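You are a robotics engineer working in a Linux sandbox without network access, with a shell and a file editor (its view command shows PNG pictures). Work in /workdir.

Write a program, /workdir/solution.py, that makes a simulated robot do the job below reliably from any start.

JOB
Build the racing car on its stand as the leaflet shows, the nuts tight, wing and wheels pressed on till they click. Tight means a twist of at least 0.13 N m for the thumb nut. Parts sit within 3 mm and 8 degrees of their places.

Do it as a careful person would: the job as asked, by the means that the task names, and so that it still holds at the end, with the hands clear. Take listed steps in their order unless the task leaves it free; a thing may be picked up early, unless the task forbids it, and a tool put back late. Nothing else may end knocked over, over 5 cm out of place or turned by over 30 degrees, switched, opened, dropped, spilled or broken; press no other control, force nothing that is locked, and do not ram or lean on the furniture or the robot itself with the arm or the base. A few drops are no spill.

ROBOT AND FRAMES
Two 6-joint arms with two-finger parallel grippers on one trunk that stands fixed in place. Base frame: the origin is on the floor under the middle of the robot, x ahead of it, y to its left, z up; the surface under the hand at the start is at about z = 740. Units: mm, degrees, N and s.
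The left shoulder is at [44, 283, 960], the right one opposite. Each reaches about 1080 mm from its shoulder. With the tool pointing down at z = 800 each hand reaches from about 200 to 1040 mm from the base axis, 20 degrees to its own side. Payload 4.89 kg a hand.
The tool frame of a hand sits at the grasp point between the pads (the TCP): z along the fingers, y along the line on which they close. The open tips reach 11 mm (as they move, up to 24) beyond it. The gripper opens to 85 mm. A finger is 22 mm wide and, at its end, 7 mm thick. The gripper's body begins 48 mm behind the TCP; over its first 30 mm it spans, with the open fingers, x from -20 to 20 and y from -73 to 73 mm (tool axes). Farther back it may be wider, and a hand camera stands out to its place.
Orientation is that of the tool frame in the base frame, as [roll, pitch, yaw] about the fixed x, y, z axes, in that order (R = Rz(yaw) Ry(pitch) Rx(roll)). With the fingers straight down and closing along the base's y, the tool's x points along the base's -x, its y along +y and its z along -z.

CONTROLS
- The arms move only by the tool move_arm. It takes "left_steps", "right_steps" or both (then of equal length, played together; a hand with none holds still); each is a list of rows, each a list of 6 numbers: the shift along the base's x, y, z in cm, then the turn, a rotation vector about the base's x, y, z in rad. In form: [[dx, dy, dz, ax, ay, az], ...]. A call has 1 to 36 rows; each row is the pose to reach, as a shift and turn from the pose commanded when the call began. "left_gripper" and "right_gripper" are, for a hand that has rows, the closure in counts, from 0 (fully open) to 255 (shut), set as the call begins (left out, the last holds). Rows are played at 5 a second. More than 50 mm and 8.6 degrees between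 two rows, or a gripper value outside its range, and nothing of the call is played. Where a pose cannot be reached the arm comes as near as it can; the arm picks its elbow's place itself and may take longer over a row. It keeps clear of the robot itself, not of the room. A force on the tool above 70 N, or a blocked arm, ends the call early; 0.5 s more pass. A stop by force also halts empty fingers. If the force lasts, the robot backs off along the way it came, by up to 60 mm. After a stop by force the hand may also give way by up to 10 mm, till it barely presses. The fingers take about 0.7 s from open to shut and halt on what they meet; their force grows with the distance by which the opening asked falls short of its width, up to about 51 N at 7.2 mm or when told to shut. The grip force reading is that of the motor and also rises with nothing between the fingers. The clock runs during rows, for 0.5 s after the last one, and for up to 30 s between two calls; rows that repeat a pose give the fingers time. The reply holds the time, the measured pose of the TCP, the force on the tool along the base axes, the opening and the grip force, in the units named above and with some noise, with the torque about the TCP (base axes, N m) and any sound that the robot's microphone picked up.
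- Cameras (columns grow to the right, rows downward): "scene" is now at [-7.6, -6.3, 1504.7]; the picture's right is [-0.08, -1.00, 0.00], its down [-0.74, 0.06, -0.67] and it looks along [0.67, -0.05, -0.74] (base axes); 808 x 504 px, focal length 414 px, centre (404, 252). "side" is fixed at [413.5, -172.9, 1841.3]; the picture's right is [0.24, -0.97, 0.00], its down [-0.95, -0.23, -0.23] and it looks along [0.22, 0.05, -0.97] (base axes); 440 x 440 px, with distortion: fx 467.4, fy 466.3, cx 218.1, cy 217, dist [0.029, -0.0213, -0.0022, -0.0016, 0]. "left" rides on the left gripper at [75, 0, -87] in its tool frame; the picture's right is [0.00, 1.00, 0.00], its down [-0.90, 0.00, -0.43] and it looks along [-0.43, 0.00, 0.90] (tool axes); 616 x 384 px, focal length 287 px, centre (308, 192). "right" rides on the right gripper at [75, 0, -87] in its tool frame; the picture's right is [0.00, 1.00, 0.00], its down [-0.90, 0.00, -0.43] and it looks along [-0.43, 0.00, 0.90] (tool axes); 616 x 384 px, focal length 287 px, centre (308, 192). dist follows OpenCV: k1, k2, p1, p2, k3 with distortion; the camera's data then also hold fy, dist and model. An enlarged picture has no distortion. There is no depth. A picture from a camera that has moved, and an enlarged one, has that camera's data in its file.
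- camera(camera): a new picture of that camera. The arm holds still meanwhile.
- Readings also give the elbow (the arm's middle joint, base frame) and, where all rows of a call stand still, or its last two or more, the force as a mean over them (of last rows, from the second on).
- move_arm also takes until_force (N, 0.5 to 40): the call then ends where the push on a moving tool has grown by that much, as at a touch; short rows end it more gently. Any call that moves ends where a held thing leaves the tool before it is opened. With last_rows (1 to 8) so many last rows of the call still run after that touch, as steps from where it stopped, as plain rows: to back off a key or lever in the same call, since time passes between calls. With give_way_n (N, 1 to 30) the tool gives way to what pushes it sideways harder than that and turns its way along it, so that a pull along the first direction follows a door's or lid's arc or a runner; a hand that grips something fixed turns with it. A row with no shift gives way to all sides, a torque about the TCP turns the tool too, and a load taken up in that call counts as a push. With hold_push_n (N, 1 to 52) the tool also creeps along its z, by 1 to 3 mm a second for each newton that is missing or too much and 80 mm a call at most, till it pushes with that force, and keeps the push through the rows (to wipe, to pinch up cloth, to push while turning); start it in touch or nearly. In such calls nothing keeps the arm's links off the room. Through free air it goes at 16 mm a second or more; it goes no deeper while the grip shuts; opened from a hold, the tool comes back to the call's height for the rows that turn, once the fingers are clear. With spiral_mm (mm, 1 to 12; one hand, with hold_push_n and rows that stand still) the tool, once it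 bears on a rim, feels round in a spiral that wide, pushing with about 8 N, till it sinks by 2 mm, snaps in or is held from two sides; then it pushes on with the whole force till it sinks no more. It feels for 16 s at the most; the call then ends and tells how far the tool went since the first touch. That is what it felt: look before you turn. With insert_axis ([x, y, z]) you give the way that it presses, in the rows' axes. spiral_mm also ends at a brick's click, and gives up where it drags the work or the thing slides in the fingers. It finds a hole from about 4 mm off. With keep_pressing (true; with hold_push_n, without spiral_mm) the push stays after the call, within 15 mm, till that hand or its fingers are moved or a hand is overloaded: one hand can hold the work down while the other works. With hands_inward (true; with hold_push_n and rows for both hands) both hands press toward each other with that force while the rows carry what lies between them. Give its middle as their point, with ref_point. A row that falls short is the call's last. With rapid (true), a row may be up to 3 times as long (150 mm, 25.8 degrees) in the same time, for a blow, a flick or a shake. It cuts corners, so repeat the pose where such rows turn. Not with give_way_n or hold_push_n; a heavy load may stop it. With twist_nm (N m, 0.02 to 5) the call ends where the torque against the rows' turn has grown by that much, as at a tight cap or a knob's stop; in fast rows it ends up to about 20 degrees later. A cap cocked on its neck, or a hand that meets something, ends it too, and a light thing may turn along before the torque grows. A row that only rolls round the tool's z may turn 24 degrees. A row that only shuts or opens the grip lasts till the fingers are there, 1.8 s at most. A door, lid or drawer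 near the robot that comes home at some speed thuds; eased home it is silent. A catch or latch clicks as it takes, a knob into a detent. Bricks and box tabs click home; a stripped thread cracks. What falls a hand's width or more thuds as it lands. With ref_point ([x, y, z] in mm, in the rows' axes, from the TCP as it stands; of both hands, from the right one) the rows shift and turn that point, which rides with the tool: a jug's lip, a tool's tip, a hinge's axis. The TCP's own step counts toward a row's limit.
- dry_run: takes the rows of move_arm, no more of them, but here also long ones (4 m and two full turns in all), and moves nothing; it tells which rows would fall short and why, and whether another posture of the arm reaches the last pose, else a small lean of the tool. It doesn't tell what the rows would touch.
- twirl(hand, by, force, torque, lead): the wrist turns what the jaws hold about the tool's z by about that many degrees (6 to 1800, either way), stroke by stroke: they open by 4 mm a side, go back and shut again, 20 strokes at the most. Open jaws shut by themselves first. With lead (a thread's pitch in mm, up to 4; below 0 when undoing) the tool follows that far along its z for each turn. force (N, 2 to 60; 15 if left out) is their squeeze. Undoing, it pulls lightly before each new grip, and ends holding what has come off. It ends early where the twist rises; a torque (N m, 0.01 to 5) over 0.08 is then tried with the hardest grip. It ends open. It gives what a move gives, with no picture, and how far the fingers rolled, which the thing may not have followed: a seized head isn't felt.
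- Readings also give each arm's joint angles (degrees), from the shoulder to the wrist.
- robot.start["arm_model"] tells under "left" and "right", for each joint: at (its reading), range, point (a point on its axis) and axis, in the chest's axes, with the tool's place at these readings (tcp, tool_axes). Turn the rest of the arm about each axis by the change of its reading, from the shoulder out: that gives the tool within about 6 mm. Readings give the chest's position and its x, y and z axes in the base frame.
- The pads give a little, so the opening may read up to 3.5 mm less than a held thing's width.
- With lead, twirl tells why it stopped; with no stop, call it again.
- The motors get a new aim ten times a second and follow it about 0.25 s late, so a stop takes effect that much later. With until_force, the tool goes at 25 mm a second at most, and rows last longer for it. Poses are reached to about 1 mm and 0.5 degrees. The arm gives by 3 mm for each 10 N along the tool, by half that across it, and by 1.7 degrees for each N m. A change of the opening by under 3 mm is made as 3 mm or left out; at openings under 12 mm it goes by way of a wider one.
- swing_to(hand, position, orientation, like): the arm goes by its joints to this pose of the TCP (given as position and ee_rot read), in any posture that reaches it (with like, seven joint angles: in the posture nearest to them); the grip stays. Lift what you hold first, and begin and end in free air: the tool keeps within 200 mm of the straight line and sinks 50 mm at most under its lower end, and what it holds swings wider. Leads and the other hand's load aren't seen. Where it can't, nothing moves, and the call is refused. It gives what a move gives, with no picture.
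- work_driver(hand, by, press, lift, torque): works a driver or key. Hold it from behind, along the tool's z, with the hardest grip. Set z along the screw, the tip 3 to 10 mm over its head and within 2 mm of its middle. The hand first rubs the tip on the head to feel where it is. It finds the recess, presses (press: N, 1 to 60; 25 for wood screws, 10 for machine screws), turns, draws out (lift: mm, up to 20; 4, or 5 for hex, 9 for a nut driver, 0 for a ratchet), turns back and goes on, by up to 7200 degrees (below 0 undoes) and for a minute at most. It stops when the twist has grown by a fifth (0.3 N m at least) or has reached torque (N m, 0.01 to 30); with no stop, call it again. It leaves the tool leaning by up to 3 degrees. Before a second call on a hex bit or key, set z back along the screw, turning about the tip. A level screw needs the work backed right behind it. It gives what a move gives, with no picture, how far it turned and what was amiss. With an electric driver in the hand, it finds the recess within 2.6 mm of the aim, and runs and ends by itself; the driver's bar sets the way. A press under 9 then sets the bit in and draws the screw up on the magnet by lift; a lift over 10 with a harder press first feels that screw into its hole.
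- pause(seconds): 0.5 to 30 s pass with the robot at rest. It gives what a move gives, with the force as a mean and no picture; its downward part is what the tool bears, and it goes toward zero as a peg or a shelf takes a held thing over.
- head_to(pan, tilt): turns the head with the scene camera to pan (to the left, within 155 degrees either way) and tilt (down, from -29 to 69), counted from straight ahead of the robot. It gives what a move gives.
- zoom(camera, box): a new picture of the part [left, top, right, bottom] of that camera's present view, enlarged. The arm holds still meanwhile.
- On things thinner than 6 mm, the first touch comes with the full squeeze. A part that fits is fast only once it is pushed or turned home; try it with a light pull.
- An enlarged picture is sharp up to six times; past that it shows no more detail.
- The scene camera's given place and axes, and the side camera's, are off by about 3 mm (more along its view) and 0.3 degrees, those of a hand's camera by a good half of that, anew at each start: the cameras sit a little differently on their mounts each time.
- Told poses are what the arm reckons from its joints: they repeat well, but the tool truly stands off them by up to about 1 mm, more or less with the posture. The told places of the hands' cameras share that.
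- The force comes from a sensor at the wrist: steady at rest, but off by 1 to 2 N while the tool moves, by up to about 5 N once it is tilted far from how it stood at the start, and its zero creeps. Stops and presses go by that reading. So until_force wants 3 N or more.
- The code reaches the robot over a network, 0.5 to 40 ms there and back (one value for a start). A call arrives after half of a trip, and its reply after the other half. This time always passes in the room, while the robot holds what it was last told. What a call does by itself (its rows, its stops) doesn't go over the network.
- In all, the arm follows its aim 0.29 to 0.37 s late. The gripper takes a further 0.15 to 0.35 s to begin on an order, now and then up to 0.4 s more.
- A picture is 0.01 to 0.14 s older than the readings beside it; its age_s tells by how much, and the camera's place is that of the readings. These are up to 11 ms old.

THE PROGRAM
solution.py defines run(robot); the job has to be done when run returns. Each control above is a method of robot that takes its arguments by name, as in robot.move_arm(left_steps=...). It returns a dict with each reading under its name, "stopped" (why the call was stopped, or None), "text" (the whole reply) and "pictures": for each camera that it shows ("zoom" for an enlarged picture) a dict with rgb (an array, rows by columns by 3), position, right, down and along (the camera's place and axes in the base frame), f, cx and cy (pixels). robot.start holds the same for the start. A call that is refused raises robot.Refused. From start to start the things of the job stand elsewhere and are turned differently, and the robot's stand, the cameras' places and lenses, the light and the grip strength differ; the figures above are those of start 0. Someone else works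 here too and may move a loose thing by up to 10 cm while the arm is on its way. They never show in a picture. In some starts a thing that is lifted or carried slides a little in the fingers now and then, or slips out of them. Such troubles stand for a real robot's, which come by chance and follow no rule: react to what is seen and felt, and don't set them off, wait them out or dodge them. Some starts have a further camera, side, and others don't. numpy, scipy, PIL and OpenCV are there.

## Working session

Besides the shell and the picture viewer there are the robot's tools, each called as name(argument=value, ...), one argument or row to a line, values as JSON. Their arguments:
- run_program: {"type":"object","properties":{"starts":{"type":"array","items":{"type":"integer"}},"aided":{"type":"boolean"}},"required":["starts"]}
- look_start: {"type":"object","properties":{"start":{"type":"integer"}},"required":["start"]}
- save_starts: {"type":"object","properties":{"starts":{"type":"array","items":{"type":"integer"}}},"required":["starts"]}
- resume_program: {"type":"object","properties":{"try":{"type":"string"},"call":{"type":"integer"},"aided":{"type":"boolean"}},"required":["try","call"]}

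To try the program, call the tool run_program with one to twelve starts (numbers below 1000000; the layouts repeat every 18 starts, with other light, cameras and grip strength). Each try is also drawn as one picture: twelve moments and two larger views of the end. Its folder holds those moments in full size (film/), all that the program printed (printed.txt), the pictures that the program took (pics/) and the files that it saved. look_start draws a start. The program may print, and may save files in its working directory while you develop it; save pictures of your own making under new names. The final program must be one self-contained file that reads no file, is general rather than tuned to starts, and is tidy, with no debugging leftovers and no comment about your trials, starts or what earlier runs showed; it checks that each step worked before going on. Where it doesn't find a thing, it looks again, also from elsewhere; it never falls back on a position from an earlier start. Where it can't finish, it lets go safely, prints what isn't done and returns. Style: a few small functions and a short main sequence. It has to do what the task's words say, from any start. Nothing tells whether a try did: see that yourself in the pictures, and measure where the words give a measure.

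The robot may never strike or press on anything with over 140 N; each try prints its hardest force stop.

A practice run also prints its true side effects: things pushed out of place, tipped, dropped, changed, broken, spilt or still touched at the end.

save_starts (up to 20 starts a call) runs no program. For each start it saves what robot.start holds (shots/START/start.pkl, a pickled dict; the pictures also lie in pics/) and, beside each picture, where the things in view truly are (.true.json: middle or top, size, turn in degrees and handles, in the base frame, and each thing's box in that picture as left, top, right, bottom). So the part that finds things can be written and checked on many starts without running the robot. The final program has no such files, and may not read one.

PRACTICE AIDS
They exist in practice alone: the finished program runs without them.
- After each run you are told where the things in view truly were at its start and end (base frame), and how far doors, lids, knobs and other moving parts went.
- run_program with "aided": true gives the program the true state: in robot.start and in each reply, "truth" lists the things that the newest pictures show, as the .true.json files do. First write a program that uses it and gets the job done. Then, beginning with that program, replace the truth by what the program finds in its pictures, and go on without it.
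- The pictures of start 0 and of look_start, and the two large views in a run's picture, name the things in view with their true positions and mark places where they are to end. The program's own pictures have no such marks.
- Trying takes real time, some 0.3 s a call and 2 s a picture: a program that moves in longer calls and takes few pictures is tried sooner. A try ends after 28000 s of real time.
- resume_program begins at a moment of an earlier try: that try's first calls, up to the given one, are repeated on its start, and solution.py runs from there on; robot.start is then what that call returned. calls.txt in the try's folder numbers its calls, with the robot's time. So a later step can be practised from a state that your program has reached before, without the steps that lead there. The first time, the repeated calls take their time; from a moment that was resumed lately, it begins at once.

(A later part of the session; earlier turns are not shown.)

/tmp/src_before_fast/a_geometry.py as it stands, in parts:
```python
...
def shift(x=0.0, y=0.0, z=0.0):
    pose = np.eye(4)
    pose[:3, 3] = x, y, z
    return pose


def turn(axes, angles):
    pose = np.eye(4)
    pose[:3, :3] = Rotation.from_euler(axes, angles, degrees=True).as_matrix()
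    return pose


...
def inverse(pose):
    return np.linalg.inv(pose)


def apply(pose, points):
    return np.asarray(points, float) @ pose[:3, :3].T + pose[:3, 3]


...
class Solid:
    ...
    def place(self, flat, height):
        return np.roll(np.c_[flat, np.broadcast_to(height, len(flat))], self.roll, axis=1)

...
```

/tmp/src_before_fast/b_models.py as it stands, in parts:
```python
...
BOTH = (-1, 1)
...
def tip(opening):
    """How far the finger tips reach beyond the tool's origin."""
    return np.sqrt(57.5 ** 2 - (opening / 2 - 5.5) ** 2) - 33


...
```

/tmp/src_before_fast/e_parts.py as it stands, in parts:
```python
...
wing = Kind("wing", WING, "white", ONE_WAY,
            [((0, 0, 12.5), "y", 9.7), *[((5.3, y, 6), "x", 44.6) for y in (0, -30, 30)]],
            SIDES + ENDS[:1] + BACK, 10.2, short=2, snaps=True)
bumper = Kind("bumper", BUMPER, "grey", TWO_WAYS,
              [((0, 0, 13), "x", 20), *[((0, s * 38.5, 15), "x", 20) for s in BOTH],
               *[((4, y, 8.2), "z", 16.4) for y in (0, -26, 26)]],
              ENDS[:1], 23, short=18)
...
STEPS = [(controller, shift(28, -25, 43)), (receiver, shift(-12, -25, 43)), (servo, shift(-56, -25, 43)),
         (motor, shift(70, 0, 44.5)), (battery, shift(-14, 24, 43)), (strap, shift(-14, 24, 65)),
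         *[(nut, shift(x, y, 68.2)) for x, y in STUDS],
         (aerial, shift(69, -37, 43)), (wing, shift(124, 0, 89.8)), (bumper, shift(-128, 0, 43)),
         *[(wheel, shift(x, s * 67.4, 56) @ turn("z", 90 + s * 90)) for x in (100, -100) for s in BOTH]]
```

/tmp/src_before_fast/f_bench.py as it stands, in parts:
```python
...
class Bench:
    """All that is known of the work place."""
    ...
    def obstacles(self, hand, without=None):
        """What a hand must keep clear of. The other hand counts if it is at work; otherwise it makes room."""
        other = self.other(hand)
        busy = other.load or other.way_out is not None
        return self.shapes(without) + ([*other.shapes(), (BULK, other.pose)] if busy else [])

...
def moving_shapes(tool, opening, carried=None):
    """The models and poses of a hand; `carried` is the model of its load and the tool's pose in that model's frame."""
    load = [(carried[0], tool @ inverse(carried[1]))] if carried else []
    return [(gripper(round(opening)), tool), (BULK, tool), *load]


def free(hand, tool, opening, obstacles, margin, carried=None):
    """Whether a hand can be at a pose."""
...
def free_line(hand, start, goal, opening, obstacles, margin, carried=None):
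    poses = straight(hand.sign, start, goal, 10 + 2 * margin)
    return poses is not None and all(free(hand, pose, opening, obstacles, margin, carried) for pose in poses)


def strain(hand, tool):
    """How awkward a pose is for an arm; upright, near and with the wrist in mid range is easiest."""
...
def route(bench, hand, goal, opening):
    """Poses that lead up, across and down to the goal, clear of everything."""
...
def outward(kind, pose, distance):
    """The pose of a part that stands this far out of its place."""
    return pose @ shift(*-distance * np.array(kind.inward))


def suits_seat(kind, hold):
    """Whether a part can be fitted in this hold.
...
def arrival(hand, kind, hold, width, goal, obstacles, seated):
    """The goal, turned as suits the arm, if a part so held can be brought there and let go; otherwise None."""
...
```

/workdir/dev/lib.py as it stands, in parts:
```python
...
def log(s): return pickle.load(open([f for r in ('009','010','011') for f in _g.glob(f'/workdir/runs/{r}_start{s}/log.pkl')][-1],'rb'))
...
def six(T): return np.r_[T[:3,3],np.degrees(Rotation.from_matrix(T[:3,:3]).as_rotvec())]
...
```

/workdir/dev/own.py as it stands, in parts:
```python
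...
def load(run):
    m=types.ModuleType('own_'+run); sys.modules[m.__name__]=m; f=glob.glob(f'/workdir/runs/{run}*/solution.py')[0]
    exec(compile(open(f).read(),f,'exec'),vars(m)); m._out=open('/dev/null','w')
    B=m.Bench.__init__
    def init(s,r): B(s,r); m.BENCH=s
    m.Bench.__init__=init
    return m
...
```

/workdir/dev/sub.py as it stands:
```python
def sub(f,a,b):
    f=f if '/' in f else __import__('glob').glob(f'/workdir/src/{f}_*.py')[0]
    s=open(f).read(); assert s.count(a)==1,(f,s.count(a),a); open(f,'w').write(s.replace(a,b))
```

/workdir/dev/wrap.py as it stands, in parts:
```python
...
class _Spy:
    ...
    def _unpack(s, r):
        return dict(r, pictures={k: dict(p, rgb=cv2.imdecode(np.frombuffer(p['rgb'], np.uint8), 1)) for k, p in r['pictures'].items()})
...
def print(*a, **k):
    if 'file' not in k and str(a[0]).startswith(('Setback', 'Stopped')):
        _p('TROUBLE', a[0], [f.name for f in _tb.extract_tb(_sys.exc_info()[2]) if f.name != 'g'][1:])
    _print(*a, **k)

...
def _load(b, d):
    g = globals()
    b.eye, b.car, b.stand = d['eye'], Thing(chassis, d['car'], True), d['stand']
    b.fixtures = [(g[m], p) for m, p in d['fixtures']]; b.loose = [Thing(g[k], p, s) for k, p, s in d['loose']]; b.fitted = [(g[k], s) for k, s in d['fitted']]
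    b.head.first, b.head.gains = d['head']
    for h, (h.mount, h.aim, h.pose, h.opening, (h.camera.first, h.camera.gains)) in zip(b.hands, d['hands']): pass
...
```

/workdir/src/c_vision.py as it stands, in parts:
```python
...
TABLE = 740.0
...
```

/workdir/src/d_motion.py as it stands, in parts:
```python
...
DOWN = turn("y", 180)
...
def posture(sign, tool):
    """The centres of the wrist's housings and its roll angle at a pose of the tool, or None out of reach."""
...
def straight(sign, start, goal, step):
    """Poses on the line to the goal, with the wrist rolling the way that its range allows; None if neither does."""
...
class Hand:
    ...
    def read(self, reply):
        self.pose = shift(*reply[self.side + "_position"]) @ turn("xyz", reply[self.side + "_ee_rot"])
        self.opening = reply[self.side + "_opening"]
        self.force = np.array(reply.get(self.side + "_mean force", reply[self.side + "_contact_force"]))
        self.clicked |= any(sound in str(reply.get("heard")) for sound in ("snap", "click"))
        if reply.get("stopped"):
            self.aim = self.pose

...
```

```bash
cd /workdir; cat src/c_vision.py
```

```text
# ---------------------------------------------------------------- seeing

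WOOD = np.array([190, 160, 115])
# Ranges of hue, saturation and brightness, once the table top has been given the colour WOOD.
# Further ranges are what a colour looks like in glare or in deep shade.
COLOURS = {"wood": [(26, 50, 0.22, 0.56, 0.25, 9)],
           "yellow": [(31, 64, 0.6, 1, 0.14, 9), (46, 75, 0.3, 1, 0.72, 9), (38, 70, 0.2, 1, 0.96, 9)],
           "brass": [(31, 64, 0.6, 1, 0.14, 9), (42, 75, 0.2, 1, 0.72, 9), (0, 360, 0, 0.25, 0.76, 9)],
           "orange": [(12, 32, 0.56, 1, 0.2, 9), (8, 25, 0.33, 1, 0.55, 9), (8, 31, 0.33, 1, 0.7, 9)],
           "red": [(-16, 14, 0.42, 1, 0.12, 9)], "pink": [(-45, 3, 0.25, 1, 0.3, 9)],
           "purple": [(250, 318, 0.22, 1, 0.12, 9)], "green": [(90, 155, 0.25, 1, 0.12, 9)],
           "blue": [(200, 238, 0.3, 1, 0.12, 9), (200, 245, 0.15, 1, 0.8, 9)],
           "white": [(0, 360, 0, 0.22, 0.45, 9)], "grey": [(0, 360, 0, 0.26, 0.1, 0.75)],
           "metal": [(0, 360, 0, 0.45, 0, 9)],
           "dark": [(0, 360, 0, 0.3, 0, 0.45), (0, 360, 0, 0.42, 0, 0.25), (0, 360, 0, 1, 0, 0.14)]}


def coloured(rgb, colour):
    hue, saturation, value = cv2.split(cv2.cvtColor(np.maximum(rgb, 0) / np.float32(255), cv2.COLOR_RGB2HSV))
    return np.any([((hue - h0) % 360 <= h1 - h0) & (s0 <= saturation) & (saturation <= s1) & (v0 <= value)
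                   & (value <= v1) for h0, h1, s0, s1, v0, v1 in COLOURS[colour]], axis=0)


class View:
    """A picture and the pose of its camera. `blockers` are the models and poses of things that may hide others."""

    def __init__(self, rgb, focal, centre, pose, blockers=()):
        self.rgb, self.focal, self.centre, self.pose = rgb, focal, np.array(centre, float), pose
        self.blockers, self.size = list(blockers), np.array(rgb.shape[1::-1])

    def behind(self, blockers):
        return View(self.rgb, self.focal, self.centre, self.pose, blockers)

    def local(self, pose, points):
        return apply(inverse(self.pose) @ pose, points)

    def pixels(self, local):
        return local[..., :2] / np.maximum(local[..., 2:], 1) * self.focal + self.centre

    def cut(self, point, radius, grain):
        """A small view of all within the radius of a point, with pixels of `grain` mm there."""
        local = self.local(np.eye(4), point)
        local[2] = max(local[2], 30)
        scale = local[2] / self.focal / grain
        half = int(radius * min(np.linalg.norm(local) / local[2], 3) / grain)
        corner = half - self.pixels(local) * scale
        rgb = cv2.GaussianBlur(self.rgb, (0, 0), 0.4 / scale) if scale < 0.7 else self.rgb
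        rgb = cv2.warpAffine(rgb, np.c_[np.eye(2) * scale, corner], (2 * half + 1,) * 2, borderValue=(-1, -1, -1))
        return View(rgb, self.focal * scale, self.centre * scale + corner, self.pose, self.blockers)

    def paint(self, model, pose, canvas, ink):
        """Draws the solids of a model, each with the value that `ink` gives for it, if any."""
        relative, eye = inverse(self.pose) @ pose, apply(inverse(pose), self.pose[:3, 3])
        for solid in sorted(model.solids, key=lambda solid: not solid.beyond(model.solids[0], eye)):
            corners, value = apply(relative, solid.corners), ink(solid)
            front, back = corners[corners[:, 2] > 10], corners[corners[:, 2] <= 10]
            if not value or not len(front):
                continue
            rays = back - front[:, None]
            cuts = front[:, None] + rays * (10 - front[:, None, 2:]) / rays[..., 2:]
            outline = self.pixels(np.vstack([front, cuts.reshape(-1, 3)]))
            cv2.fillConvexPoly(canvas, cv2.convexHull(np.round(outline * 8).astype(np.int32)), value, shift=3)
        return canvas

    def hidden(self, level):
        """Where the picture shows nothing, or a known thing that reaches higher than the level."""
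        canvas = np.uint8(self.rgb[..., 0] < 0)
        for model, pose in self.blockers:
            self.paint(model, pose, canvas, lambda solid: int(apply(pose, solid.corners)[:, 2].max() > level))
        return cv2.dilate(canvas, np.ones((3, 3))) > 0

    def from_above(self, mask, points):
        """The values of a mask where these points of the room appear."""
        spots = self.pixels(self.local(np.eye(4), points)).astype(np.float32)
        shown = np.float32(mask & ~self.hidden(points[0, 0, 2]))
        return cv2.remap(shown, spots[..., 0], spots[..., 1], cv2.INTER_LINEAR)

    def visible(self, model, pose, most=700):
        """The edge samples of a model that should show in this picture."""
        edges, eye = model.edges, apply(inverse(pose), self.pose[:3, 3])
        first, second = ((edges[:, k:k + 3] * (eye - edges[:, :3])).sum(1) > 0 for k in (6, 9))
        local = self.local(pose, edges[:, :3])
        inside = (np.abs(self.pixels(local) - self.size / 2) < self.size / 2 - 6).all(1) & (local[:, 2] > 30)
        edges = edges[inside & np.where(edges[:, 12] > 0, first | second, first != second)]
        edges = edges[np.unique(np.linspace(0, len(edges) - 1, min(most, len(edges))).astype(int))]
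        for other, where in [(model, pose), *(b for b in self.blockers if b[0] is not model)]:
            to_other = inverse(where)
            edges = edges[~other.hides(apply(to_other, self.pose[:3, 3]), apply(to_other @ pose, edges[:, :3]))]
        return edges


class Camera:
    """Takes the pictures of one camera, tinted so that the table top has the colour WOOD."""

    def __init__(self, robot, name):
        self.robot, self.name, self.first, self.gains = robot, name, robot.start["pictures"][name], None

    def view(self, picture, pose):
        rgb = picture["rgb"].astype(np.float32)
        sample = rgb[::4, ::4]
        if self.gains is None:
            warm = sample[(sample[..., 0] > 90) & (sample[..., 0] > 1.25 * sample[..., 2])]
            self.gains = np.float32(WOOD / np.median(warm, axis=0) if len(warm) > 400 else (1, 1, 1))
        wood = sample[coloured(sample * self.gains, "wood")] * self.gains
        exposure = WOOD[0] / np.percentile(wood[:, 0], 60) if len(wood) > 400 else 1
        centre = picture["cx"] - 0.5, picture["cy"] - 0.5
        return View(rgb * self.gains * np.float32(exposure), picture["f"], centre, pose)

    def snap(self, pose, points=None):
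        """A new view from the camera at this pose; given points, an enlarged one that shows them."""
        if points is None:
            return self.view(self.robot.camera(camera=self.name)["pictures"][self.name], pose)
        whole = View(self.first["rgb"], self.first["f"], (self.first["cx"], self.first["cy"]), pose)
        spots = whole.pixels(whole.local(np.eye(4), points))
        span = whole.size * np.clip((np.ptp(spots, axis=0) / whole.size).max(), 0.25, 1)
        corner = np.clip((spots.min(0) + spots.max(0) - span) / 2, 0, whole.size - span)
        frame = [int(edge) for edge in (*corner, *corner + span)]
        return self.view(self.robot.zoom(camera=self.name, box=frame)["pictures"]["zoom"], pose)


def around(point, radius):
    """Points on a ball, to frame a picture with."""
    return point + radius * np.vstack([np.eye(3), -np.eye(3), unit(np.array(list(product(BOTH, repeat=3))))])


PROFILE = np.arange(-17, 18)


def edge_evidence(view, edges, pose, reach):
    """Looks across each edge sample for steps in the picture.

    Gives the samples in the camera's frame, the direction across each, the mm per profile step, and per step the
    exact place and the weight of a colour step there.
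    """
    local = view.local(pose, edges[:, :3])
    spots, scale = view.pixels(local), view.focal / local[:, 2]
    along = unit(view.pixels(view.local(pose, edges[:, :3] + 0.1 * edges[:, 3:6])) - spots)
    across = along[:, ::-1] * [1, -1]
    stride = max(0.8, reach * np.median(scale) / 14)
    smooth = cv2.GaussianBlur(np.sqrt(view.rgb + 8) * 20, (0, 0), stride)
    line = spots[:, None] + across[:, None] * PROFILE[:, None] * stride
    lines = [np.float32(line + along[:, None] * k * stride) for k in (-2.5, 0, 2.5)]
    left, middle, right = (cv2.remap(smooth, g[..., 0], g[..., 1], cv2.INTER_LINEAR, borderMode=cv2.BORDER_REPLICATE)
                           for g in lines)
    profile = (left + middle + right) / 3
    slope = np.linalg.norm(profile[:, 2:] - profile[:, :-2], axis=2) / 2
    before, here, after = slope[:, :-2], slope[:, 1:-1], slope[:, 2:]
    peak = (here > before) & (here >= after)
    places = PROFILE[2:-2] + peak * (before - after) / np.minimum(2 * (before - 2 * here + after), -1e-6)
    strength = np.maximum(here - np.linalg.norm(left - right, axis=2)[:, 2:-2] / 5, 0) ** 3
    direction = np.c_[across, -(across * local[:, :2]).sum(1) / local[:, 2]]
    return local, direction, stride / scale, places, peak * strength / (strength + 3.5 ** 3)


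def edge_rows(sights, pivot, motion, correction, reach):
    """Stacks the evidence of all sights with how each edge moves as the thing (6) and the camera's mount (6) do."""
    stacks = []
    for view, model, pose, moves in sights:
        view = View(view.rgb, view.focal, view.centre, view.pose @ correction, view.blockers)
        pose = motion @ pose if moves else pose
        edges = view.visible(model, pose)
        if len(edges) > 5:
            local, direction, *evidence = edge_evidence(view, edges, pose, reach)
            to_pivot = inverse(motion @ pivot) @ view.pose
            point, way = apply(to_pivot, local), direction @ to_pivot[:3, :3].T * moves
            stacks.append((np.c_[way, np.cross(point, way), -direction, -np.cross(local, direction)], *evidence))
    return [np.concatenate(column) for column in zip(*stacks)]


def best_guess(slopes, grain, weights, spread):
    """Of many random steps within the spread, the one that puts most edges on colour steps."""
    steps = np.random.default_rng(0).uniform(-1.6, 1.6, (3000, len(spread))) * spread
    steps *= np.linspace(0, 1, len(steps))[:, None] ** 0.2
    some = np.arange(0, len(grain), len(grain) // 300 + 1)
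    near = np.pad(cv2.GaussianBlur(np.float32(weights[some]), (7, 1), 1.4), ((0, 0), (1, 1)), constant_values=0.03)
    index = np.clip(np.round(steps @ slopes[some].T / grain[some]) + near.shape[1] // 2, 0, near.shape[1] - 1)
    scores = near[np.arange(len(some)), index.astype(int)].mean(1)
    return steps[np.argmax(scores * (1 - 0.01 * ((steps / spread) ** 2).sum(1)))]


def align(sights, pivot, spread, mount_spread=(0,) * 6):
    """Moves a thing until its edges lie on those in the pictures.

    A sight is a view, a model, its pose and whether it moves with the thing. The spreads say how far the thing may be
    off along and about the pivot's axes, and the camera on its mount (mm, degrees). Gives the thing's motion in the
    base frame, the mount's correction, and the share of the edges that were found.
    """
    spread = np.maximum(np.r_[spread, mount_spread], 1e-3) * np.tile(np.repeat([1, np.pi / 180], 3), 2)
    widest = 2 * max(spread[:3].max(), spread[6:9].max(), 1)
    state, share = np.zeros(12), 0.0
    for stage, reach in enumerate((widest, widest / 2, 1.4, 0.9, 0.6)):
        rows = edge_rows(sights, pivot, pivot @ nudge(state[:6]) @ inverse(pivot), nudge(state[6:]), reach)
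        if not rows:
            break
        slopes, grain, places, weights = rows
        step = best_guess(slopes, grain, weights, spread) if stage == 0 else np.zeros(12)
        for width in np.geomspace(0.25 * reach, 0.15 * reach, 5):
            width = np.maximum(width, 0.8 * grain)
            miss = places * grain[:, None] - (slopes @ step)[:, None]
            pull = weights * np.exp(-0.5 * (miss / width[:, None]) ** 2)
            total = pull.sum(1)
            weighted = slopes.T * total / (total + 0.15) / width ** 2 / 8
            step += np.linalg.solve(weighted @ slopes + np.diag(spread ** -2),
                                    weighted @ ((pull * miss).sum(1) / (total + 1e-9)) - (state + step) / spread ** 2)
        state, share = state + step, np.minimum(total, 1).mean()
    return pivot @ nudge(state[:6]) @ inverse(pivot), nudge(state[6:]), share


def measure(views, model, pose, spread, pivot=None):
    """The pose of a thing that is roughly known, and the share of its edges that were found."""
    pivot = shift(*apply(pose, model.middle)) if pivot is None else pivot
    motion, _, share = align([(view, model, pose, True) for view in views], pivot, spread)
    return motion @ pose, share


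def likeness(view, model, colour, poses, slack):
    """How well the model's colours match at each pose, shifted level by up to the slack; scores with poses."""
    grain = max(0.8, model.reach / 45)
    middle = apply(poses[0], model.middle)
    patch = view.cut(middle, model.reach + 6 + slack, grain)
    names = list(dict.fromkeys([colour] + [solid.colour for solid in model.solids if solid.colour]))
    inks = {name: number + 1 for number, name in enumerate(names)}
    hidden = patch.behind(shape for shape in view.blockers if shape[0] is not LEAFLET).hidden(middle[2])
    masks = np.float32(np.dstack([np.where(hidden, 0.3, coloured(patch.rgb, name)) for name in names]))
    border, found = int(slack / grain), []
    for pose in poses:
        drawn = patch.paint(model, pose, np.zeros(masks.shape[:2], np.uint8), lambda solid: inks.get(solid.colour))
        areas = np.float32(drawn[..., None] == np.arange(1, len(names) + 1))
        roots = np.sqrt(areas.sum((0, 1)) + 10)
        template = areas / roots / (areas.sum((0, 1)) / roots + 1e-6).sum()
        ring = (cv2.dilate(drawn, np.ones((9, 9))) > 0) & (cv2.dilate(drawn, np.ones((3, 3))) == 0)
        template[..., 0] -= 0.7 * ring / max(ring.sum(), 1)
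        template = template[border:len(template) - border, border:len(template) - border]
        _, score, _, spot = cv2.minMaxLoc(cv2.matchTemplate(masks, np.float32(template), cv2.TM_CCORR))
        pixel = patch.pixels(patch.local(pose, model.middle)) + spot - border
        ray = patch.pose[:3, :3] @ np.r_[(pixel - patch.centre) / patch.focal, 1]
        start, eye = apply(pose, model.middle), patch.pose[:3, 3]
        found.append((score, shift(*eye + ray * (start[2] - eye[2]) / ray[2] - start) @ pose))
    return found


def ranked(matches):
    """Scores with what they belong to, the best first."""
    return sorted(matches, key=lambda match: -match[0])


TABLE = 740.0
TABLE_GRID = np.stack(np.meshgrid(np.arange(200.0, 1150, 3), np.arange(-660.0, 660, 3), TABLE), -1)[:, :, 0]


def colour_spots(view, colour, height, size, most):
    """Points at a height over the table where a colour stands out most from its surroundings, at least `size` apart."""
    points = TABLE_GRID + (0, 0, height)
    mask = view.from_above(coloured(view.rgb, colour), points)
    amount = cv2.GaussianBlur(mask, (0, 0), size / 9) - cv2.blur(mask, (size, size))
    spots = []
    while len(spots) < most and amount.max() > 0.06:
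        spots.append(points[np.unravel_index(amount.argmax(), amount.shape)])
        amount[np.linalg.norm(points - spots[-1], axis=2) < size] = 0
    return spots


def verdict(views, model, colour, pose, spread=(2, 2, 0, 0, 0, 4)):
    """How well a thing shows at a pose that is about right, by its colours and edges, and its exact pose."""
    pose, share = measure(views, model, pose, spread)
    return np.mean([likeness(view, model, colour, [pose], 0)[0][0] + share for view in views]) / 2, pose


def agreement(view, model, pose):
    """The area in which a view shows the colours that a thing would have at a pose."""
    patch, area = view.cut(apply(pose, model.middle), model.reach + 6, 0.5), 0
    inks = {name: number for number, name in enumerate({solid.colour for solid in model.solids} - {None}, 1)}
    drawn = patch.paint(model, pose, np.zeros(patch.rgb.shape[:2], np.uint8), lambda solid: inks.get(solid.colour))
    for name, ink in inks.items():
        area += 0.25 * (coloured(patch.rgb, name) & (drawn == ink)).sum()
    return area


def way_round(views, model, pose):
    """The pose of a thing; for a plain box, the half turn of it that its marks plainly speak for, if any."""
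    if len(model.bodies) > 1:
        return pose
    turns = [pose @ shift(*model.middle) @ turn(axis, 180) @ shift(*-model.middle) for axis in "xyz"]
    return max([pose, *turns], key=lambda way: 30 * (way is pose) + sum(agreement(view, model, way) for view in views))


def recognise(views, model, colour, point, rests, slack):
    """The best match of a thing near a point of the table, as a score and a pose; `rests` are its ways to lie."""
    matches = [(0.0, shift(*point) @ rests[0][0])]
    spreads = [(off, off, 0, 0, 0, 5) for off in ((3.5, 7) if 45 < model.reach < 100 else (3.5,))]
    for rest, period in rests:
        poses = [shift(*point) @ turn("z", yaw) @ rest for yaw in range(0, period, 10)]
        poses = [shift(*point[:2] - apply(pose, model.middle)[:2]) @ pose for pose in poses]
        found = ranked(likeness(views[0], model, colour, poses, slack))
        found = [pose for score, pose in found if score > max(0.25, found[0][0] - 0.12)]
        for _ in range(3):
            matches += [verdict(views, model, colour, pose, spread) for pose, spread in product(found[:1], spreads)]
            found = [pose for pose in found if 35 < apart(pose, found[0])[1] < period - 35]
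    return ranked(matches)[0]


def tumble(views, model, colour, pose, angle, count, slack):
    """Turns a thing at random by about the angle (rad) and finds each turn where the views agree; the best first."""
    middle, eyes, matches = apply(pose, model.middle), np.array([view.pose[:3, 3] for view in views]), []
    poses = [nudge([*middle, *spin]) @ shift(*-middle) @ pose
             for spin in np.random.default_rng(0).normal(0, angle, (count, 3))]
    for turned, *sightings in zip(poses, *(likeness(view, model, colour, poses, slack) for view in views)):
        rays = unit(np.array([apply(seen, model.middle) for _, seen in sightings]) - eyes)
        across = np.eye(3) - rays[:, None] * rays[..., None]
        point = np.linalg.solve(across.sum(0) + 1e-6 * np.eye(3), (across @ eyes[..., None]).sum(0))[:, 0]
        miss = np.linalg.norm(across[0] @ (point - eyes[0]))
        matches.append((np.mean([score for score, _ in sightings]) - miss / 30, shift(*point - middle) @ turned))
    return ranked(matches)


def recognise_askew(views, model, colour, pose, slack):
    """The best match of a thing that may lie at any height and slant near a pose, from two views or more."""
    matches = []
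    for _, rough in tumble(views, model, colour, pose, 2, 700, slack)[:8]:
        closer = tumble(views, model, colour, rough, 0.15, 40, 8)[0][1]
        closer = measure(views, model, closer, (2, 2, 2, 5, 5, 5))[0]
        matches.append(verdict(views, model, colour, closer, (1, 1, 1, 2, 2, 2)))
    return ranked(matches)[0]
```

```bash
cd /workdir/runs; for d in 055_* 057_*; do echo "== $d"; grep -E ' bump |JUMP|SEAT (bumper|wheel)|snap' $d/log.txt | awk '/SEAT bumper/{on=1} on||/ bump /' | sed 's/  */ /g; s/array//g' | awk '{ if ($0 ~ /bump /) {printf "%s%s(%s) ", $1, "", substr($0, index($0,"bump")+5)} else if ($0 ~ /JUMP/) printf "\nJUMP%s\n", $1; else if ($0 ~ /snap/) printf "\n SNAP%s%s ", $1, $2 }' | cut -c1-420; echo; done
```

```text
== 055_start110
[535(312 0.84 [-0.26 0.13 0.6 ]) 
 SNAP[5561228s] 
 SNAP[5881281s] 
 SNAP[6191333s] [627(297 0.69 [-0.26 0.69 0.68]) 
 SNAP[6511385s] [659(247 0.81 [-0.36 -0.07 0.63]) 

== 055_start111
[421(396 0.86 [-0.11 -0.2 -0.06]) 
 SNAP[452999s] 
 SNAP[6021180s] 
 SNAP[6391240s] [647(276 0.75 [-0.17 0.05 0.21]) 
 SNAP[6711292s] [679(233 0.73 [ 0.01 -0.76 0.34]) 

== 057_start112
[535(388 0.85 [ 0.01 -0.42 -0.02]) 
 SNAP[5591300s] 
 SNAP[6011372s] [630(152 0.83 [-0.22 -0.22 0.16]) 
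 SNAP[6481446s] [656(303 0.79 [-0.16 0.06 0.08]) 
 SNAP[6881514s] [696(206 0.69 [-0.11 -0.5 0.01]) 

== 057_start113
[501(392 0.89 [ 0.21 -0.21 0.1 ]) 
 SNAP[5241205s] 
 SNAP[5581266s] 
 SNAP[5901324s] [598(293 0.79 [0.01 0.37 0.16]) 
 SNAP[6221383s] [630(192 0.84 [ 0.25 -0.66 0.21]) 

== 057_start114
[669(312 0.91 [ 0.01 -0.05 0.68]) 
 SNAP[6941470s] 
 SNAP[7291532s] 

== 057_start115
[381(396 0.77 [0.29 0.74 0.53]) 
 SNAP[5011064s] 
 SNAP[5321118s] 
 SNAP[5711182s] [579(261 0.37 [-2.02 1.52 0.3 ]) 
 SNAP[6061238s] [614(277 0.12 [ 2.48 0.27 -1.41]) [638(484 0.46 [-0.48 0.12 0.23]) 

== 057_start116
[407(396 0.73 [-0.03 0.53 1.58]) 
 SNAP[4351017s] 
 SNAP[4681074s] 
 SNAP[5031132s] [511(333 0.75 [-0.03 0.86 1.31]) 
 SNAP[5341186s] [542(260 0.81 [-0.06 0.14 1.62]) 

== 057_start117
[466(392 0.82 [ 0.39 -0.18 -0.7 ]) 
 SNAP[4881180s] 
 SNAP[5231243s] 
 SNAP[5631310s] [571(331 0.70 [ 0.51 0.44 -0.78]) 
 SNAP[6171392s] [625(289 0.71 [ 0.41 -0.11 -0.77]) 
```

```bash
cd /workdir/dev; cat lib.py | head -30; grep -h 'SEAT wheel\|SEAT bumper' ../runs/057_start11[2367]/log.txt | sed 's/  */ /g' | cut -c1-120; grep -h ' car \[' ../runs/05[157]_*/log.txt | cut -c1-50; grep -h -B3 -A3 'no free way' ../runs/057_start117/log.txt | cut -c1-200; grep STATE ../runs/057_start117/log.txt | tr '\n' ' '
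```

```text
"""loads src files (letters) into this namespace + helpers for logged pictures"""
import glob as _g, os as _o, pickle, sys, time
for _f in sorted(_g.glob('/workdir/src/?_*.py')): exec(compile(open(_f).read(),_f,'exec'))
np.set_printoptions(suppress=True,linewidth=170,precision=2)
def log(s): return pickle.load(open([f for r in ('009','010','011') for f in _g.glob(f'/workdir/runs/{r}_start{s}/log.pkl')][-1],'rb'))
def overlay(view,things,gamma=.7,scale=1):
    im=np.ascontiguousarray((np.clip(view.rgb/255.,0,1)**gamma*255).astype(np.uint8)[...,::-1])
    if scale!=1: im=cv2.resize(im,None,fx=scale,fy=scale,interpolation=cv2.INTER_CUBIC if scale>1 else cv2.INTER_AREA)
    for model,pose in things:
        for u,v in (view.pixels(view.local(pose,view.visible(model,pose,3000)[:,:3]))+.5)*scale-.5: cv2.circle(im,(int(u*16),int(v*16)),9,(0,255,0),-1,cv2.LINE_AA,4)
    return im
def sheet(ims,cols,path='/tmp/a.png'):
    ims=list(ims); h=max(i.shape[0] for i in ims); w=max(i.shape[1] for i in ims); ims=[np.pad(i,((0,h-i.shape[0]),(0,w-i.shape[1]),(0,0))) for i in ims]
    while len(ims)%cols: ims.append(ims[0]*0)
    cv2.imwrite(path,np.vstack([np.hstack(ims[k:k+cols]) for k in range(0,len(ims),cols)]))
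def six(T): return np.r_[T[:3,3],np.degrees(Rotation.from_matrix(T[:3,:3]).as_rotvec())]
def xyzh(T): return np.r_[T[:3,3],heading(T)]
PAL=dict(wood=(90,130,160),yellow=(0,255,255),orange=(0,128,255),red=(0,0,255),pink=(200,100,255),purple=(200,0,140),blue=(255,60,0),green=(0,200,0),white=(255,255,255),grey=(130,130,130),dark=(0,0,0))
def classes(view):
    im=np.zeros((*view.rgb.shape[:2],3),np.uint8); im[:]=(200,200,0)
    for k,c in PAL.items(): im[coloured(view.rgb,k)]=c
    return im
TR={'finned controller':(CONTROLLER,'red',180,90,0),'small receiver':(RECEIVER,'yellow',360,90,0),'steering servo':(SERVO,'purple',360,90,3),'car motor':(MOTOR,'green',180,90,0),'car battery':(BATTERY,'blue',180,90,0),'battery strap':(STRAP,'orange',180,90,0),'thumb nut':(NUT,'yellow',10,0,0),'aerial tube':(AERIAL,'pink',10,0,0),'rear wing':(WING,'white',360,90,-6),'front bumper':(BUMPER,'grey',180,90,0),'racing wheel':(WHEEL,'dark',360,180,0)}
def truths(L):
    T=[]
    for p in L:
        for t in p['truth'] or []:
            if t['name'] in TR and not any(n==t['name'] and np.linalg.norm(P[:2,3]-t['centre'][:2])<15 for n,P in T):
                _,_,_,dy,dx=TR[t['name']]; z={'racing wheel':776,'aerial tube':748}.get(t['name'],740)
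                T.append((t['name'],shift(*t['centre'][:2],z)@turn('z',t['yaw']+dy)@shift(dx)))
[535 1244s] SEAT bumper True 3 0.80 [-0. 0.3 0.2 -0. 0.1 -0. ] 
[567 1310s] SEAT wheel True 3 0.46 [ 0.1 -0.5 -0.8 -0.6 -1.7 1.1] 
[609 1382s] SEAT wheel True 3 0.52 [-0.1 -0.3 1.9 -0.2 1.2 -0.2] 
[656 1456s] SEAT wheel True 3 0.55 [-0.1 -0.8 -1. 0.7 -1.8 -0.1] 
[696 1525s] SEAT wheel True 3 0.63 [-0. -1.7 -0.8 -1.2 0.7 0. ] 
[501 1158s] SEAT bumper True 3 0.83 [-0.2 0.2 0.1 0. -0.1 0.1] 
[532 1215s] SEAT wheel True 3 0.59 [-0.2 -0.6 -1.4 0.5 -3. -0.3] 
[566 1277s] SEAT wheel True 3 0.52 [-0.1 -0.5 -1.6 -0.3 3.5 -0. ] 
[598 1334s] SEAT wheel True 3 0.55 [-0.2 -0.7 -1.1 0.6 -1.2 -0.2] 
[630 1393s] SEAT wheel True 3 0.63 [-0. -1.6 -0.6 -1.1 1.1 0.1] 
[407 968s] SEAT bumper True 3 0.66 [ 0. 0.8 -0.3 0.4 -0.2 1.6] 
[443 1027s] SEAT wheel True 3 0.58 [-0.1 -0.6 -1.6 0.8 -2.4 -0.1] 
[476 1084s] SEAT wheel True 3 0.52 [-0.2 -0.3 -1.8 -0.2 1.5 -0.1] 
[511 1142s] SEAT wheel True 3 0.53 [-0.2 -0.7 -1.3 0.9 -3.8 -0.2] 
[542 1194s] SEAT wheel True 3 0.48 [ 0.2 -0.4 -1.6 -0.2 2.9 0.1] 
[466 1131s] SEAT bumper True 3 0.79 [-0.4 0.3 -0.5 0.1 0.1 -0.7] 
[496 1191s] SEAT wheel True 3 0.58 [ 0.1 -0.6 1.2 -0.5 -1.9 0.2] 
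[531 1254s] SEAT wheel True 3 0.51 [ 0.2 -0.3 2. -0. 0.8 0.1] 
[571 1321s] SEAT wheel True 3 0.54 [-0.1 -0.3 -1.7 0.6 -3.5 -0.3] 
[625 1401s] SEAT wheel True 3 0.49 [ 0.1 -0.2 -2.2 0.1 1.9 0.1] 
[32 44s] car [617.2 -39.9 740.2  -0. ] leaflet y 3
[32 45s] car [617.5 -40.7 740.6  -0.1] leaflet y 1
[32 45s] car [767.1  60.6 740.3  -0.1] leaflet y -
[32 44s] car [618.3 110.3 741.1  -0. ] leaflet y -
[32 44s] car [666.8 -39.3 740.2  -0. ] leaflet y 1
[32 45s] car [717.1 -90.  739.5  -0.1] leaflet y 1
[32 43s] car [616.5 -39.5 740.   -0. ] leaflet y 3
[32 43s] car [617.3 -39.2 740.4  -0. ] leaflet y 1
[32 44s] car [767.8  60.3 740.7  -0. ] leaflet y 1
[32 44s] car [667.   10.4 740.4  -0.1] leaflet y -
[32 45s] car [767.5 -40.7 740.7  -0.1] leaflet y 3
[32 43s] car [667.1 -89.9 740.6  -0. ] leaflet y 4
[32 42s] car [618.  110.  740.7  -0.1] leaflet y -
[32 45s] car [718.3   9.1 740.6  -0.1] leaflet y 1
[282 769s] plan wing seat ('left', 0, 0, array([0. , 0. , 6.5]), array([840.,   9., 831.,   0.])) 0.3s
[286 781s] last look wing True 0.68 [1.6 0.2] 
[290 789s] picked wing 10.4
[290 789s] TROUBLE Setback: the left arm finds no free way. ['fit', 'insert', 'travel', 'route']
[292 792s]    ! move_arm ['stopped in row 6 (left hand): the held thing left the tool; the commanded pose is now the measured one']
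[292 792s] TROUBLE Setback: the wing slipped out of the fingers. ['recover', 'put_down', 'travel', 'follow', 'check_load']
[296 801s] confirm bumper 0 True 0.80 v1 [ 578.  -286.3  740.    68. ] moved [0.3 0. ] 
[86 133s] STATE 0 [108 169s] STATE 1 [129 198s] STATE 2 [150 231s] STATE 3 [169 260s] STATE 4 [190 296s] STATE 5 [210 328s] STATE 6 [238 536s] STATE 7 [263 736s] STATE 8 [282 769s] STATE 9 [416 1058s] STATE 10 [466 1131s] STATE 11 [496 1191s] STATE 12 [531 1254s] STATE 13 [571 1321s] STATE 14 [625 1401s] STATE 15 
```

```bash
cd /workdir/dev; cat own.py; cat > t_route.py <<'E'
import pickle
from lib import *
import lib
src=open('wrap.py').read()
exec(compile(src,'wrap.py','exec'),vars(lib))
run,st,n=sys.argv[1],int(sys.argv[2]),int(sys.argv[3])
L=pickle.load(open(f'/workdir/runs/{run}/log.pkl','rb')); S=pickle.load(open(f'/workdir/runs/{run}/states.pkl','rb'))[st]
class R: start=lib._Spy._unpack(None,L[0][2])
b=Bench(R); lib._load(b,S)
for h in b.hands: h.read(L[n][2]); h.aim=h.pose; print(h.side,six(h.pose),h.opening)
h=b.hands[0]; th=next(t for t in b.loose if t.kind is wing); print(six(th.pose))
b.loose.remove(th); h.load=th; h.hold=inverse(th.pose)@shift(z=-55)@h.pose; h.width=9.7
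goal=outward(wing,b.place(wing,STEPS[9][1]),22.2)@h.hold; print('goal',six(goal),posture(1,goal)[1],posture(1,h.aim)[1])
try: print(len(route(b,h,goal,h.opening)))
except Trouble as e: print(e)
car=(wing.model,h.hold); obs=b.obstacles(h)
for H in (70,105,140,180,230,300):
    def raised(tool):
        lowest=min(apply(p,m.corners)[:,2].min() for m,p in moving_shapes(tool,0,car)); return shift(z=max(0,TABLE+H-lowest))@tool
    c=[h.aim,raised(h.aim),raised(goal),goal]
    print(H,[(straight(1,a,e,20) is not None, free_line(h,a,e,h.opening,obs,m,car)) for a,e,m in zip(c,c[1:],(1,12,1))])
E
OMP_NUM_THREADS=1 python3 t_route.py 057_start117 282 290; grep -h -B3 'no free way' ../runs/057_start113/log.txt | cut -c1-200;  grep STATE ../runs/057_start113/log.txt | tr '\n' ' '
```

```text
"""replays a run with its own solution.py: m=load(run); hook things; replay(m,run,n,state)"""
import types,glob,sys
class Off:
    offline=True; Refused=KeyError
    def __getattr__(s,n): raise SystemExit('end of the record')
def load(run):
    m=types.ModuleType('own_'+run); sys.modules[m.__name__]=m; f=glob.glob(f'/workdir/runs/{run}*/solution.py')[0]
    exec(compile(open(f).read(),f,'exec'),vars(m)); m._out=open('/dev/null','w')
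    B=m.Bench.__init__
    def init(s,r): B(s,r); m.BENCH=s
    m.Bench.__init__=init
    return m
def replay(m,run,n=10**6,state=None):
    m.STATE=state and (run,state); m.REPLAY=(glob.glob(f'/workdir/runs/{run}*/log.pkl')[0],n); m.run(Off()); return m.BENCH
left [ 764.7   -87.3   826.6    98.11 -150.78   -0.26] 10.4
right [ 400.1  -520.   1100.     -0.47 -179.9    -0.16] 8.0
[765.76 -88.81 740.    -0.    -0.    66.1 ]
goal [841.43  10.77 884.65  -0.33 179.97   0.33] -19.170364462689403 -92.96888721324497
the left arm finds no free way
70 [(True, True), (True, False), (True, True)]
105 [(True, True), (True, False), (True, True)]
140 [(True, True), (True, False), (True, True)]
180 [(True, True), (False, False), (True, False)]
230 [(True, False), (False, False), (True, False)]
300 [(True, False), (False, False), (True, False)]
[410 988s] plan wing seat ('left', 0, 0, array([0. , 0. , 6.5]), array([791.,  12., 830.,   1.])) 1.4s
[415 1004s] last look wing True 0.72 [0.5 0.1] 
[419 1012s] picked wing 10.0
[419 1012s] TROUBLE Setback: the left arm finds no free way. ['fit', 'insert', 'travel', 'route']
[179 291s] STATE 0 [202 328s] STATE 1 [222 357s] STATE 2 [241 388s] STATE 3 [262 421s] STATE 4 [283 457s] STATE 5 [328 532s] STATE 6 [354 730s] STATE 7 [390 954s] STATE 8 [410 988s] STATE 9 [479 1118s] STATE 10 [501 1158s] STATE 11 [532 1215s] STATE 12 [566 1277s] STATE 13 [598 1334s] STATE 14 [630 1393s] STATE 15 
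```

```bash
cd /workdir/dev; cat > /tmp/e.py <<'E'
from sub import sub
sub('f','''    beside = [shift(x, y * hand.sign) @ goal for x, y in ((-20, 150), (-20, -150), (-200, 0))]
    detours = [], *([pose] for pose in beside), [shift(520, 150 * hand.sign, TABLE + 330) @ DOWN]
''','''    near, far = ([shift(x, y * hand.sign) @ pose for x, y in ((-20, 150), (-20, -150), (-200, 0))]
                 for pose in (hand.aim, goal))
    detours = [], *zip(far), [shift(520, 150 * hand.sign, TABLE + 330) @ DOWN], *product(near, far)
''')
E
PYTHONPATH=.:$PYTHONPATH python3 /tmp/e.py; time OMP_NUM_THREADS=1 python3 t_route.py 057_start117 282 290 | sed -n 5p;  OMP_NUM_THREADS=1 python3 t_route.py 057_start113 410 419 | sed -n 5p
cat > t_fork.py <<'E'
import pickle
from lib import *
import lib
exec(compile(open('wrap.py').read(),'wrap.py','exec'),vars(lib))
run,st='057_start115',614
L=pickle.load(open(f'/workdir/runs/{run}/log.pkl','rb')); S=pickle.load(open(f'/workdir/runs/{run}/states.pkl','rb'))[st]
class R: start=lib._Spy._unpack(None,L[0][2])
b=Bench(R); lib._load(b,S)
print(six(b.stand), [(m.reach.round(),p[:2,3].round()) for m,p in b.fixtures])
b.fitted=[s for s in b.fitted if s[0] is not bumper]
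for x0 in (617,667,717,767):
  for y0 in (-90,10,110):
    out=[]
    for lean in (115,120,125):
      fork=shift(x0,y0,740)@shift(-122,0,30)@turn('y',lean)@turn('z',180)@shift(-11,0,-tip(54))
      for h in b.hands:
        j=posture(h.sign,shift(-50)@fork); out.append((round(min(strain(h,shift(-50)@fork),999)), j and round(j[0][:,2].min()-740), free(h,shift(-50)@fork,54,[],1)))
    print(x0,y0,out)
print(fork[:3,:3])
seat=b.car.pose@STEPS[10][1]
def ok(): 
    r=[]
    for i,(hold,w,p) in enumerate(bumper.holds):
        for h in b.hands:
            if arrival(h,bumper,hold,w,seat,b.obstacles(h),True) is not None: r.append((h.side,p,apply(hold,(0,0,tip(w))).round(1).tolist(),round(np.degrees(np.arccos(-hold[2,2])))))
    return r
print(ok()); b.fitted=b.fitted[:-2]; print(ok())
E
OMP_NUM_THREADS=1 python3 t_fork.py
```

```text
26
37
[667.14 -89.93 740.56  -0.    -0.    -0.02] [(np.float64(87.0), array([667., -90.])), (np.float64(267.0), array([667., -48.])), (np.float64(40.0), array([ 624., -375.])), (np.float64(51.0), array([432.,  28.])), (np.float64(51.0), array([481., 125.])), (np.float64(51.0), array([508.,  64.])), (np.float64(51.0), array([405.,  89.]))]
617 -90 [(999, 57, False), (999, 47, False), (77, 85, True), (73, 73, False), (72, 111, True), (68, 99, True)]
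617 10 [(999, 52, False), (999, 53, False), (75, 79, True), (75, 80, True), (70, 104, True), (70, 106, True)]
617 110 [(999, 46, False), (999, 59, False), (72, 72, False), (78, 86, True), (67, 97, True), (73, 112, True)]
667 -90 [(999, 53, False), (999, 45, False), (78, 80, True), (74, 71, False), (73, 106, True), (69, 96, True)]
667 10 [(999, 49, False), (999, 50, False), (76, 75, True), (76, 76, True), (71, 101, True), (71, 102, True)]
667 110 [(999, 44, False), (999, 54, False), (73, 70, False), (79, 82, True), (68, 95, True), (74, 108, True)]
717 -90 [(999, 50, False), (999, 44, False), (79, 77, True), (75, 70, False), (74, 103, True), (70, 95, True)]
717 10 [(999, 47, False), (999, 47, False), (77, 73, False), (77, 74, False), (72, 98, True), (72, 99, True)]
717 110 [(999, 43, False), (999, 51, False), (75, 69, False), (80, 78, True), (69, 94, True), (74, 104, True)]
767 -90 [(999, 48, False), (999, 43, False), (80, 75, False), (76, 68, False), (75, 101, True), (71, 93, True)]
767 10 [(999, 45, False), (999, 46, False), (78, 71, False), (78, 72, False), (73, 96, True), (73, 97, True)]
767 110 [(999, 43, False), (999, 49, False), (76, 68, False), (80, 76, True), (71, 93, True), (75, 102, True)]
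[[ 0.57  0.    0.82]
 [ 0.   -1.    0.  ]
 [ 0.82  0.   -0.57]]
[]
[('left', 27, [-0.0, -45.5, 12.0], 0), ('right', 27, [-0.0, -45.5, 12.0], 0), ('left', 27, [-0.0, -45.5, 12.0], 0), ('right', 27, [-0.0, -45.5, 12.0], 0), ('left', 17, [0.0, -37.6, 14.5], 60), ('right', 17, [0.0, -37.6, 14.5], 60), ('left', 22.0, [-0.0, -39.8, 15.8], 60), ('right', 22.0, [-0.0, -39.8, 15.8], 60), ('left', 17, [0.0, -37.6, 14.5], 60), ('right', 17, [0.0, -37.6, 14.5], 60), ('left', 22.0, [-0.0, -39.8, 15.8], 60), ('right', 22.0, [-0.0, -39.8, 15.8], 60), ('left', 31, [-0.0, -42.7, 9.3], 45), ('right', 31, [-0.0, -42.7, 9.3], 45), ('left', 31, [-0.0, -42.7, 9.3], 45), ('right', 31, [-0.0, -42.7, 9.3], 45), ('left', 27, [-0.0, -43.1, 8.9], 30), ('right', 27, [-0.0, -43.1, 8.9], 30), ('left', 31, [-0.0, -44.1, 10.6], 30), ('right', 31, [-0.0, -44.1, 10.6], 30), ('left', 27, [-0.0, -43.1, 8.9], 30), ('right', 27, [-0.0, -43.1, 8.9], 30), ('left', 31, [-0.0, -44.1, 10.6], 30), ('right', 31, [-0.0, -44.1, 10.6], 30), ('left', 27, [-0.0, -44.5, 10.3], 15), ('right', 27, [-0.0, -44.5, 10.3], 15), ('left', 27, [-0.0, -44.5, 10.3], 15), ('right', 27, [-0.0, -44.5, 10.3], 15), ('left', 28, [0.0, 45.5, 12.0], 0), ('right', 28, [0.0, 45.5, 12.0], 0), ('left', 28, [0.0, 45.5, 12.0], 0), ('right', 28, [0.0, 45.5, 12.0], 0), ('left', 28, [0.0, 44.5, 10.3], 15), ('right', 28, [0.0, 44.5, 10.3], 15), ('left', 28, [0.0, 44.5, 10.3], 15), ('right', 28, [0.0, 44.5, 10.3], 15), ('left', 28, [0.0, 43.1, 8.9], 30), ('right', 28, [0.0, 43.1, 8.9], 30), ('left', 32, [0.0, 44.1, 10.6], 30), ('right', 32, [0.0, 44.1, 10.6], 30), ('left', 28, [0.0, 43.1, 8.9], 30), ('right', 28, [0.0, 43.1, 8.9], 30), ('left', 32, [0.0, 44.1, 10.6], 30), ('right', 32, [0.0, 44.1, 10.6], 30), ('left', 32, [0.0, 42.7, 9.3], 45), ('right',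 32, [0.0, 42.7, 9.3], 45), ('left', 32, [0.0, 42.7, 9.3], 45), ('right', 32, [0.0, 42.7, 9.3], 45), ('left', 18, [-0.0, 37.6, 14.5], 60), ('right', 18, [-0.0, 37.6, 14.5], 60), ('left', 23.0, [0.0, 39.8, 15.7], 60), ('right', 23.0, [0.0, 39.8, 15.7], 60), ('left', 18, [-0.0, 37.6, 14.5], 60), ('right', 18, [-0.0, 37.6, 14.5], 60), ('left', 23.0, [0.0, 39.8, 15.7], 60), ('right', 23.0, [0.0, 39.8, 15.7], 60)]
real	0m2.331s
user	0m2.156s
sys	0m0.071s
```

```bash
cd /workdir/dev; cat > t_fork2.py <<'E'
import pickle
from lib import *
import lib
exec(compile(open('wrap.py').read(),'wrap.py','exec'),vars(lib))
run,st='057_start115',614
L=pickle.load(open(f'/workdir/runs/{run}/log.pkl','rb')); S=pickle.load(open(f'/workdir/runs/{run}/states.pkl','rb'))[st]
class R: start=lib._Spy._unpack(None,L[0][2])
b=Bench(R); lib._load(b,S)
b.fitted=[s for s in b.fitted if s[0] is not bumper]
seat=b.car.pose@STEPS[10][1]
bumper.grips+=[((0,s*36.8,16),'x',20) for s in BOTH]
h=b.hands[0]
def ok():
    r=set()
    for i,(hold,w,p) in enumerate(bumper.holds):
        end=outward(bumper,seat,18)@hold
        if not suits_seat(bumper,hold) or strain(h,end)==np.inf: continue
        m=[m for m in (0.5,0.8,1.1,1.5) if free(h,end,w+4,b.obstacles(h),m)]
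        t=apply(hold,(0,0,tip(w))).round(1); lean=round(np.degrees(np.arccos(-hold[2,2])))
        if m and t[1]<0 and lean<40: r.add((p+2*lean,p,lean,float(t[1]),float(t[2]),m[-1]))
    return sorted(r)
print(ok()); b.fitted=b.fitted[:-2]; print(*ok()[:14],sep='\n')
E
OMP_NUM_THREADS=1 python3 t_fork2.py; grep -h 'plan bumper' ../runs/05[157]*/log.txt | sed 's/  */ /g; s/array//g' | cut -c1-110
```

```text
[(32, 32, 0, -43.8, 13.0, 0.5), (82.0, 22.0, 30, -39.2, 16.3, 0.8)]
(21, 21, 0, -45.5, 9.0, 0.5)
(27, 27, 0, -45.5, 12.0, 1.1)
(32, 32, 0, -43.8, 13.0, 0.8)
(57, 27, 15, -44.5, 10.3, 1.5)
(62, 32, 15, -42.8, 11.3, 0.5)
(82.0, 22.0, 30, -39.2, 16.3, 0.8)
(87, 27, 30, -43.1, 8.9, 1.5)
(91, 31, 30, -44.1, 10.6, 1.5)
(92, 32, 30, -41.4, 9.9, 0.8)
(96, 36, 30, -42.4, 11.6, 1.5)
[178 307s] plan bumper aside ('left', 0, 0, ([ 0. , -38.5, 6. ]), ([ 397., -220., 740., -90.])) 0.5s
[236 425s] plan bumper aside ('right', 45, 60, ([ 5.1, -1.1, 8.2]), ([ 417., -240., 776., 180.])) 2.7s
[85 136s] plan bumper aside ('right', 0, 0, ([0., 0., 4.]), ([418., -21., 740., 0.])) 0.5s
[339 843s] plan bumper seat ('right', 0, 0, ([ -0. , -45.5, 11.5]), ([ 486., -42., 783., -180.])) 0.2s
[613 1378s] plan bumper seat ('left', 0, 0, ([ -0. , -45.5, 11.5]), ([ 638., 58., 783., -180.])) 0.6s
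[87 133s] plan bumper aside ('right', 0, 0, ([ 0. , -38.5, 6. ]), ([418., 30., 740., 0.])) 0.5s
[1013 1857s] plan bumper seat ('right', 0, 1, ([ -0. , -45.5, 11.5]), ([ 537., -41., 784., -179.])) 0.5s
[466 1055s] plan bumper seat ('right', 0, 0, ([ -0. , -45.5, 11.5]), ([586., -91., 783., 180.])) 0.5s
[181 304s] plan bumper aside ('left', 0, 0, ([ 0. , -38.5, 6. ]), ([ 376., -220., 740., -90.])) 0.6s
[516 1162s] plan bumper seat ('right', 0, 0, ([ -0. , -45.5, 12. ]), ([ 489., -40., 783., -180.])) 0.2s
[85 126s] plan bumper aside ('right', 0, 0, ([0., 0., 4.]), ([417., -19., 740., 0.])) 0.6s
[379 894s] plan bumper seat ('right', 0, 0, ([ -0. , -45.5, 12. ]), ([490., -39., 784., 180.])) 0.3s
[516 1210s] plan bumper seat ('left', 0, 0, ([ -0. , -45.5, 12. ]), ([ 639., 58., 783., -179.])) 1.4s
[86 129s] plan bumper aside None 0.9s
[138 219s] plan bumper aside ('left', 0, 0, ([ 0. , -38.5, 6. ]), ([ 527., -110., 740., 180.])) 0.2s
[479 1118s] plan bumper seat ('right', 0, 0, ([ -0. , -45.5, 12. ]), ([ 538., 9., 783., -179.])) 0.6s
[153 263s] plan bumper aside ('right', 0, 0, ([ 0. , -38.5, 6. ]), ([728., 59., 740., -90.])) 0.6s
[639 1372s] plan bumper seat ('left', 0, 0, ([ -0. , -45.5, 12. ]), ([ 640., -41., 784., -180.])) 0.5s
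[86 130s] plan bumper aside ('right', 15, 15, ([-0. , -2.3, 4.3]), ([ 467., -130., 740., 45.])) 1.5s
[362 874s] plan bumper seat ('right', 15, 15, ([ -0. , -44.5, 10.3]), ([539., -89., 784., -0.])) 1.6s
[87 126s] plan bumper aside ('right', 0, 0, ([ 0. , -38.5, 6. ]), ([418., 30., 740., 0.])) 0.6s
[385 932s] plan bumper seat ('right', 15, 15, ([ -0. , -44.5, 10.3]), ([490., 109., 784., 0.])) 1.8s
[430 1082s] plan bumper seat ('right', 0, 0, ([ -0. , -45.5, 12. ]), ([590., 10., 784., 180.])) 1.0s
```

```bash
cd /workdir/dev; sed -i 's/for m in (0.5,0.8,1.1,1.5)/for m in np.arange(0.3,1.7,0.05).round(2).tolist()/' t_fork2.py; OMP_NUM_THREADS=1 python3 t_fork2.py | head -6;  sed -i 's/36.8/36.6/' t_fork2.py; OMP_NUM_THREADS=1 python3 t_fork2.py | head -5
```

```text
[(32, 32, 0, -43.8, 13.0, 0.65), (82.0, 22.0, 30, -39.2, 16.3, 0.8)]
(21, 21, 0, -45.5, 9.0, 0.65)
(27, 27, 0, -45.5, 12.0, 1.45)
(32, 32, 0, -43.8, 13.0, 0.8)
(45, 15, 15, -47.6, 8.1, 0.45)
(51, 21, 15, -46.8, 11.0, 0.45)
[(32, 32, 0, -43.6, 13.0, 0.65), (82.0, 22.0, 30, -39.2, 16.3, 0.8)]
(21, 21, 0, -45.5, 9.0, 0.65)
(27, 27, 0, -45.5, 12.0, 1.45)
(32, 32, 0, -43.6, 13.0, 0.65)
(45, 15, 15, -47.6, 8.1, 0.45)
```

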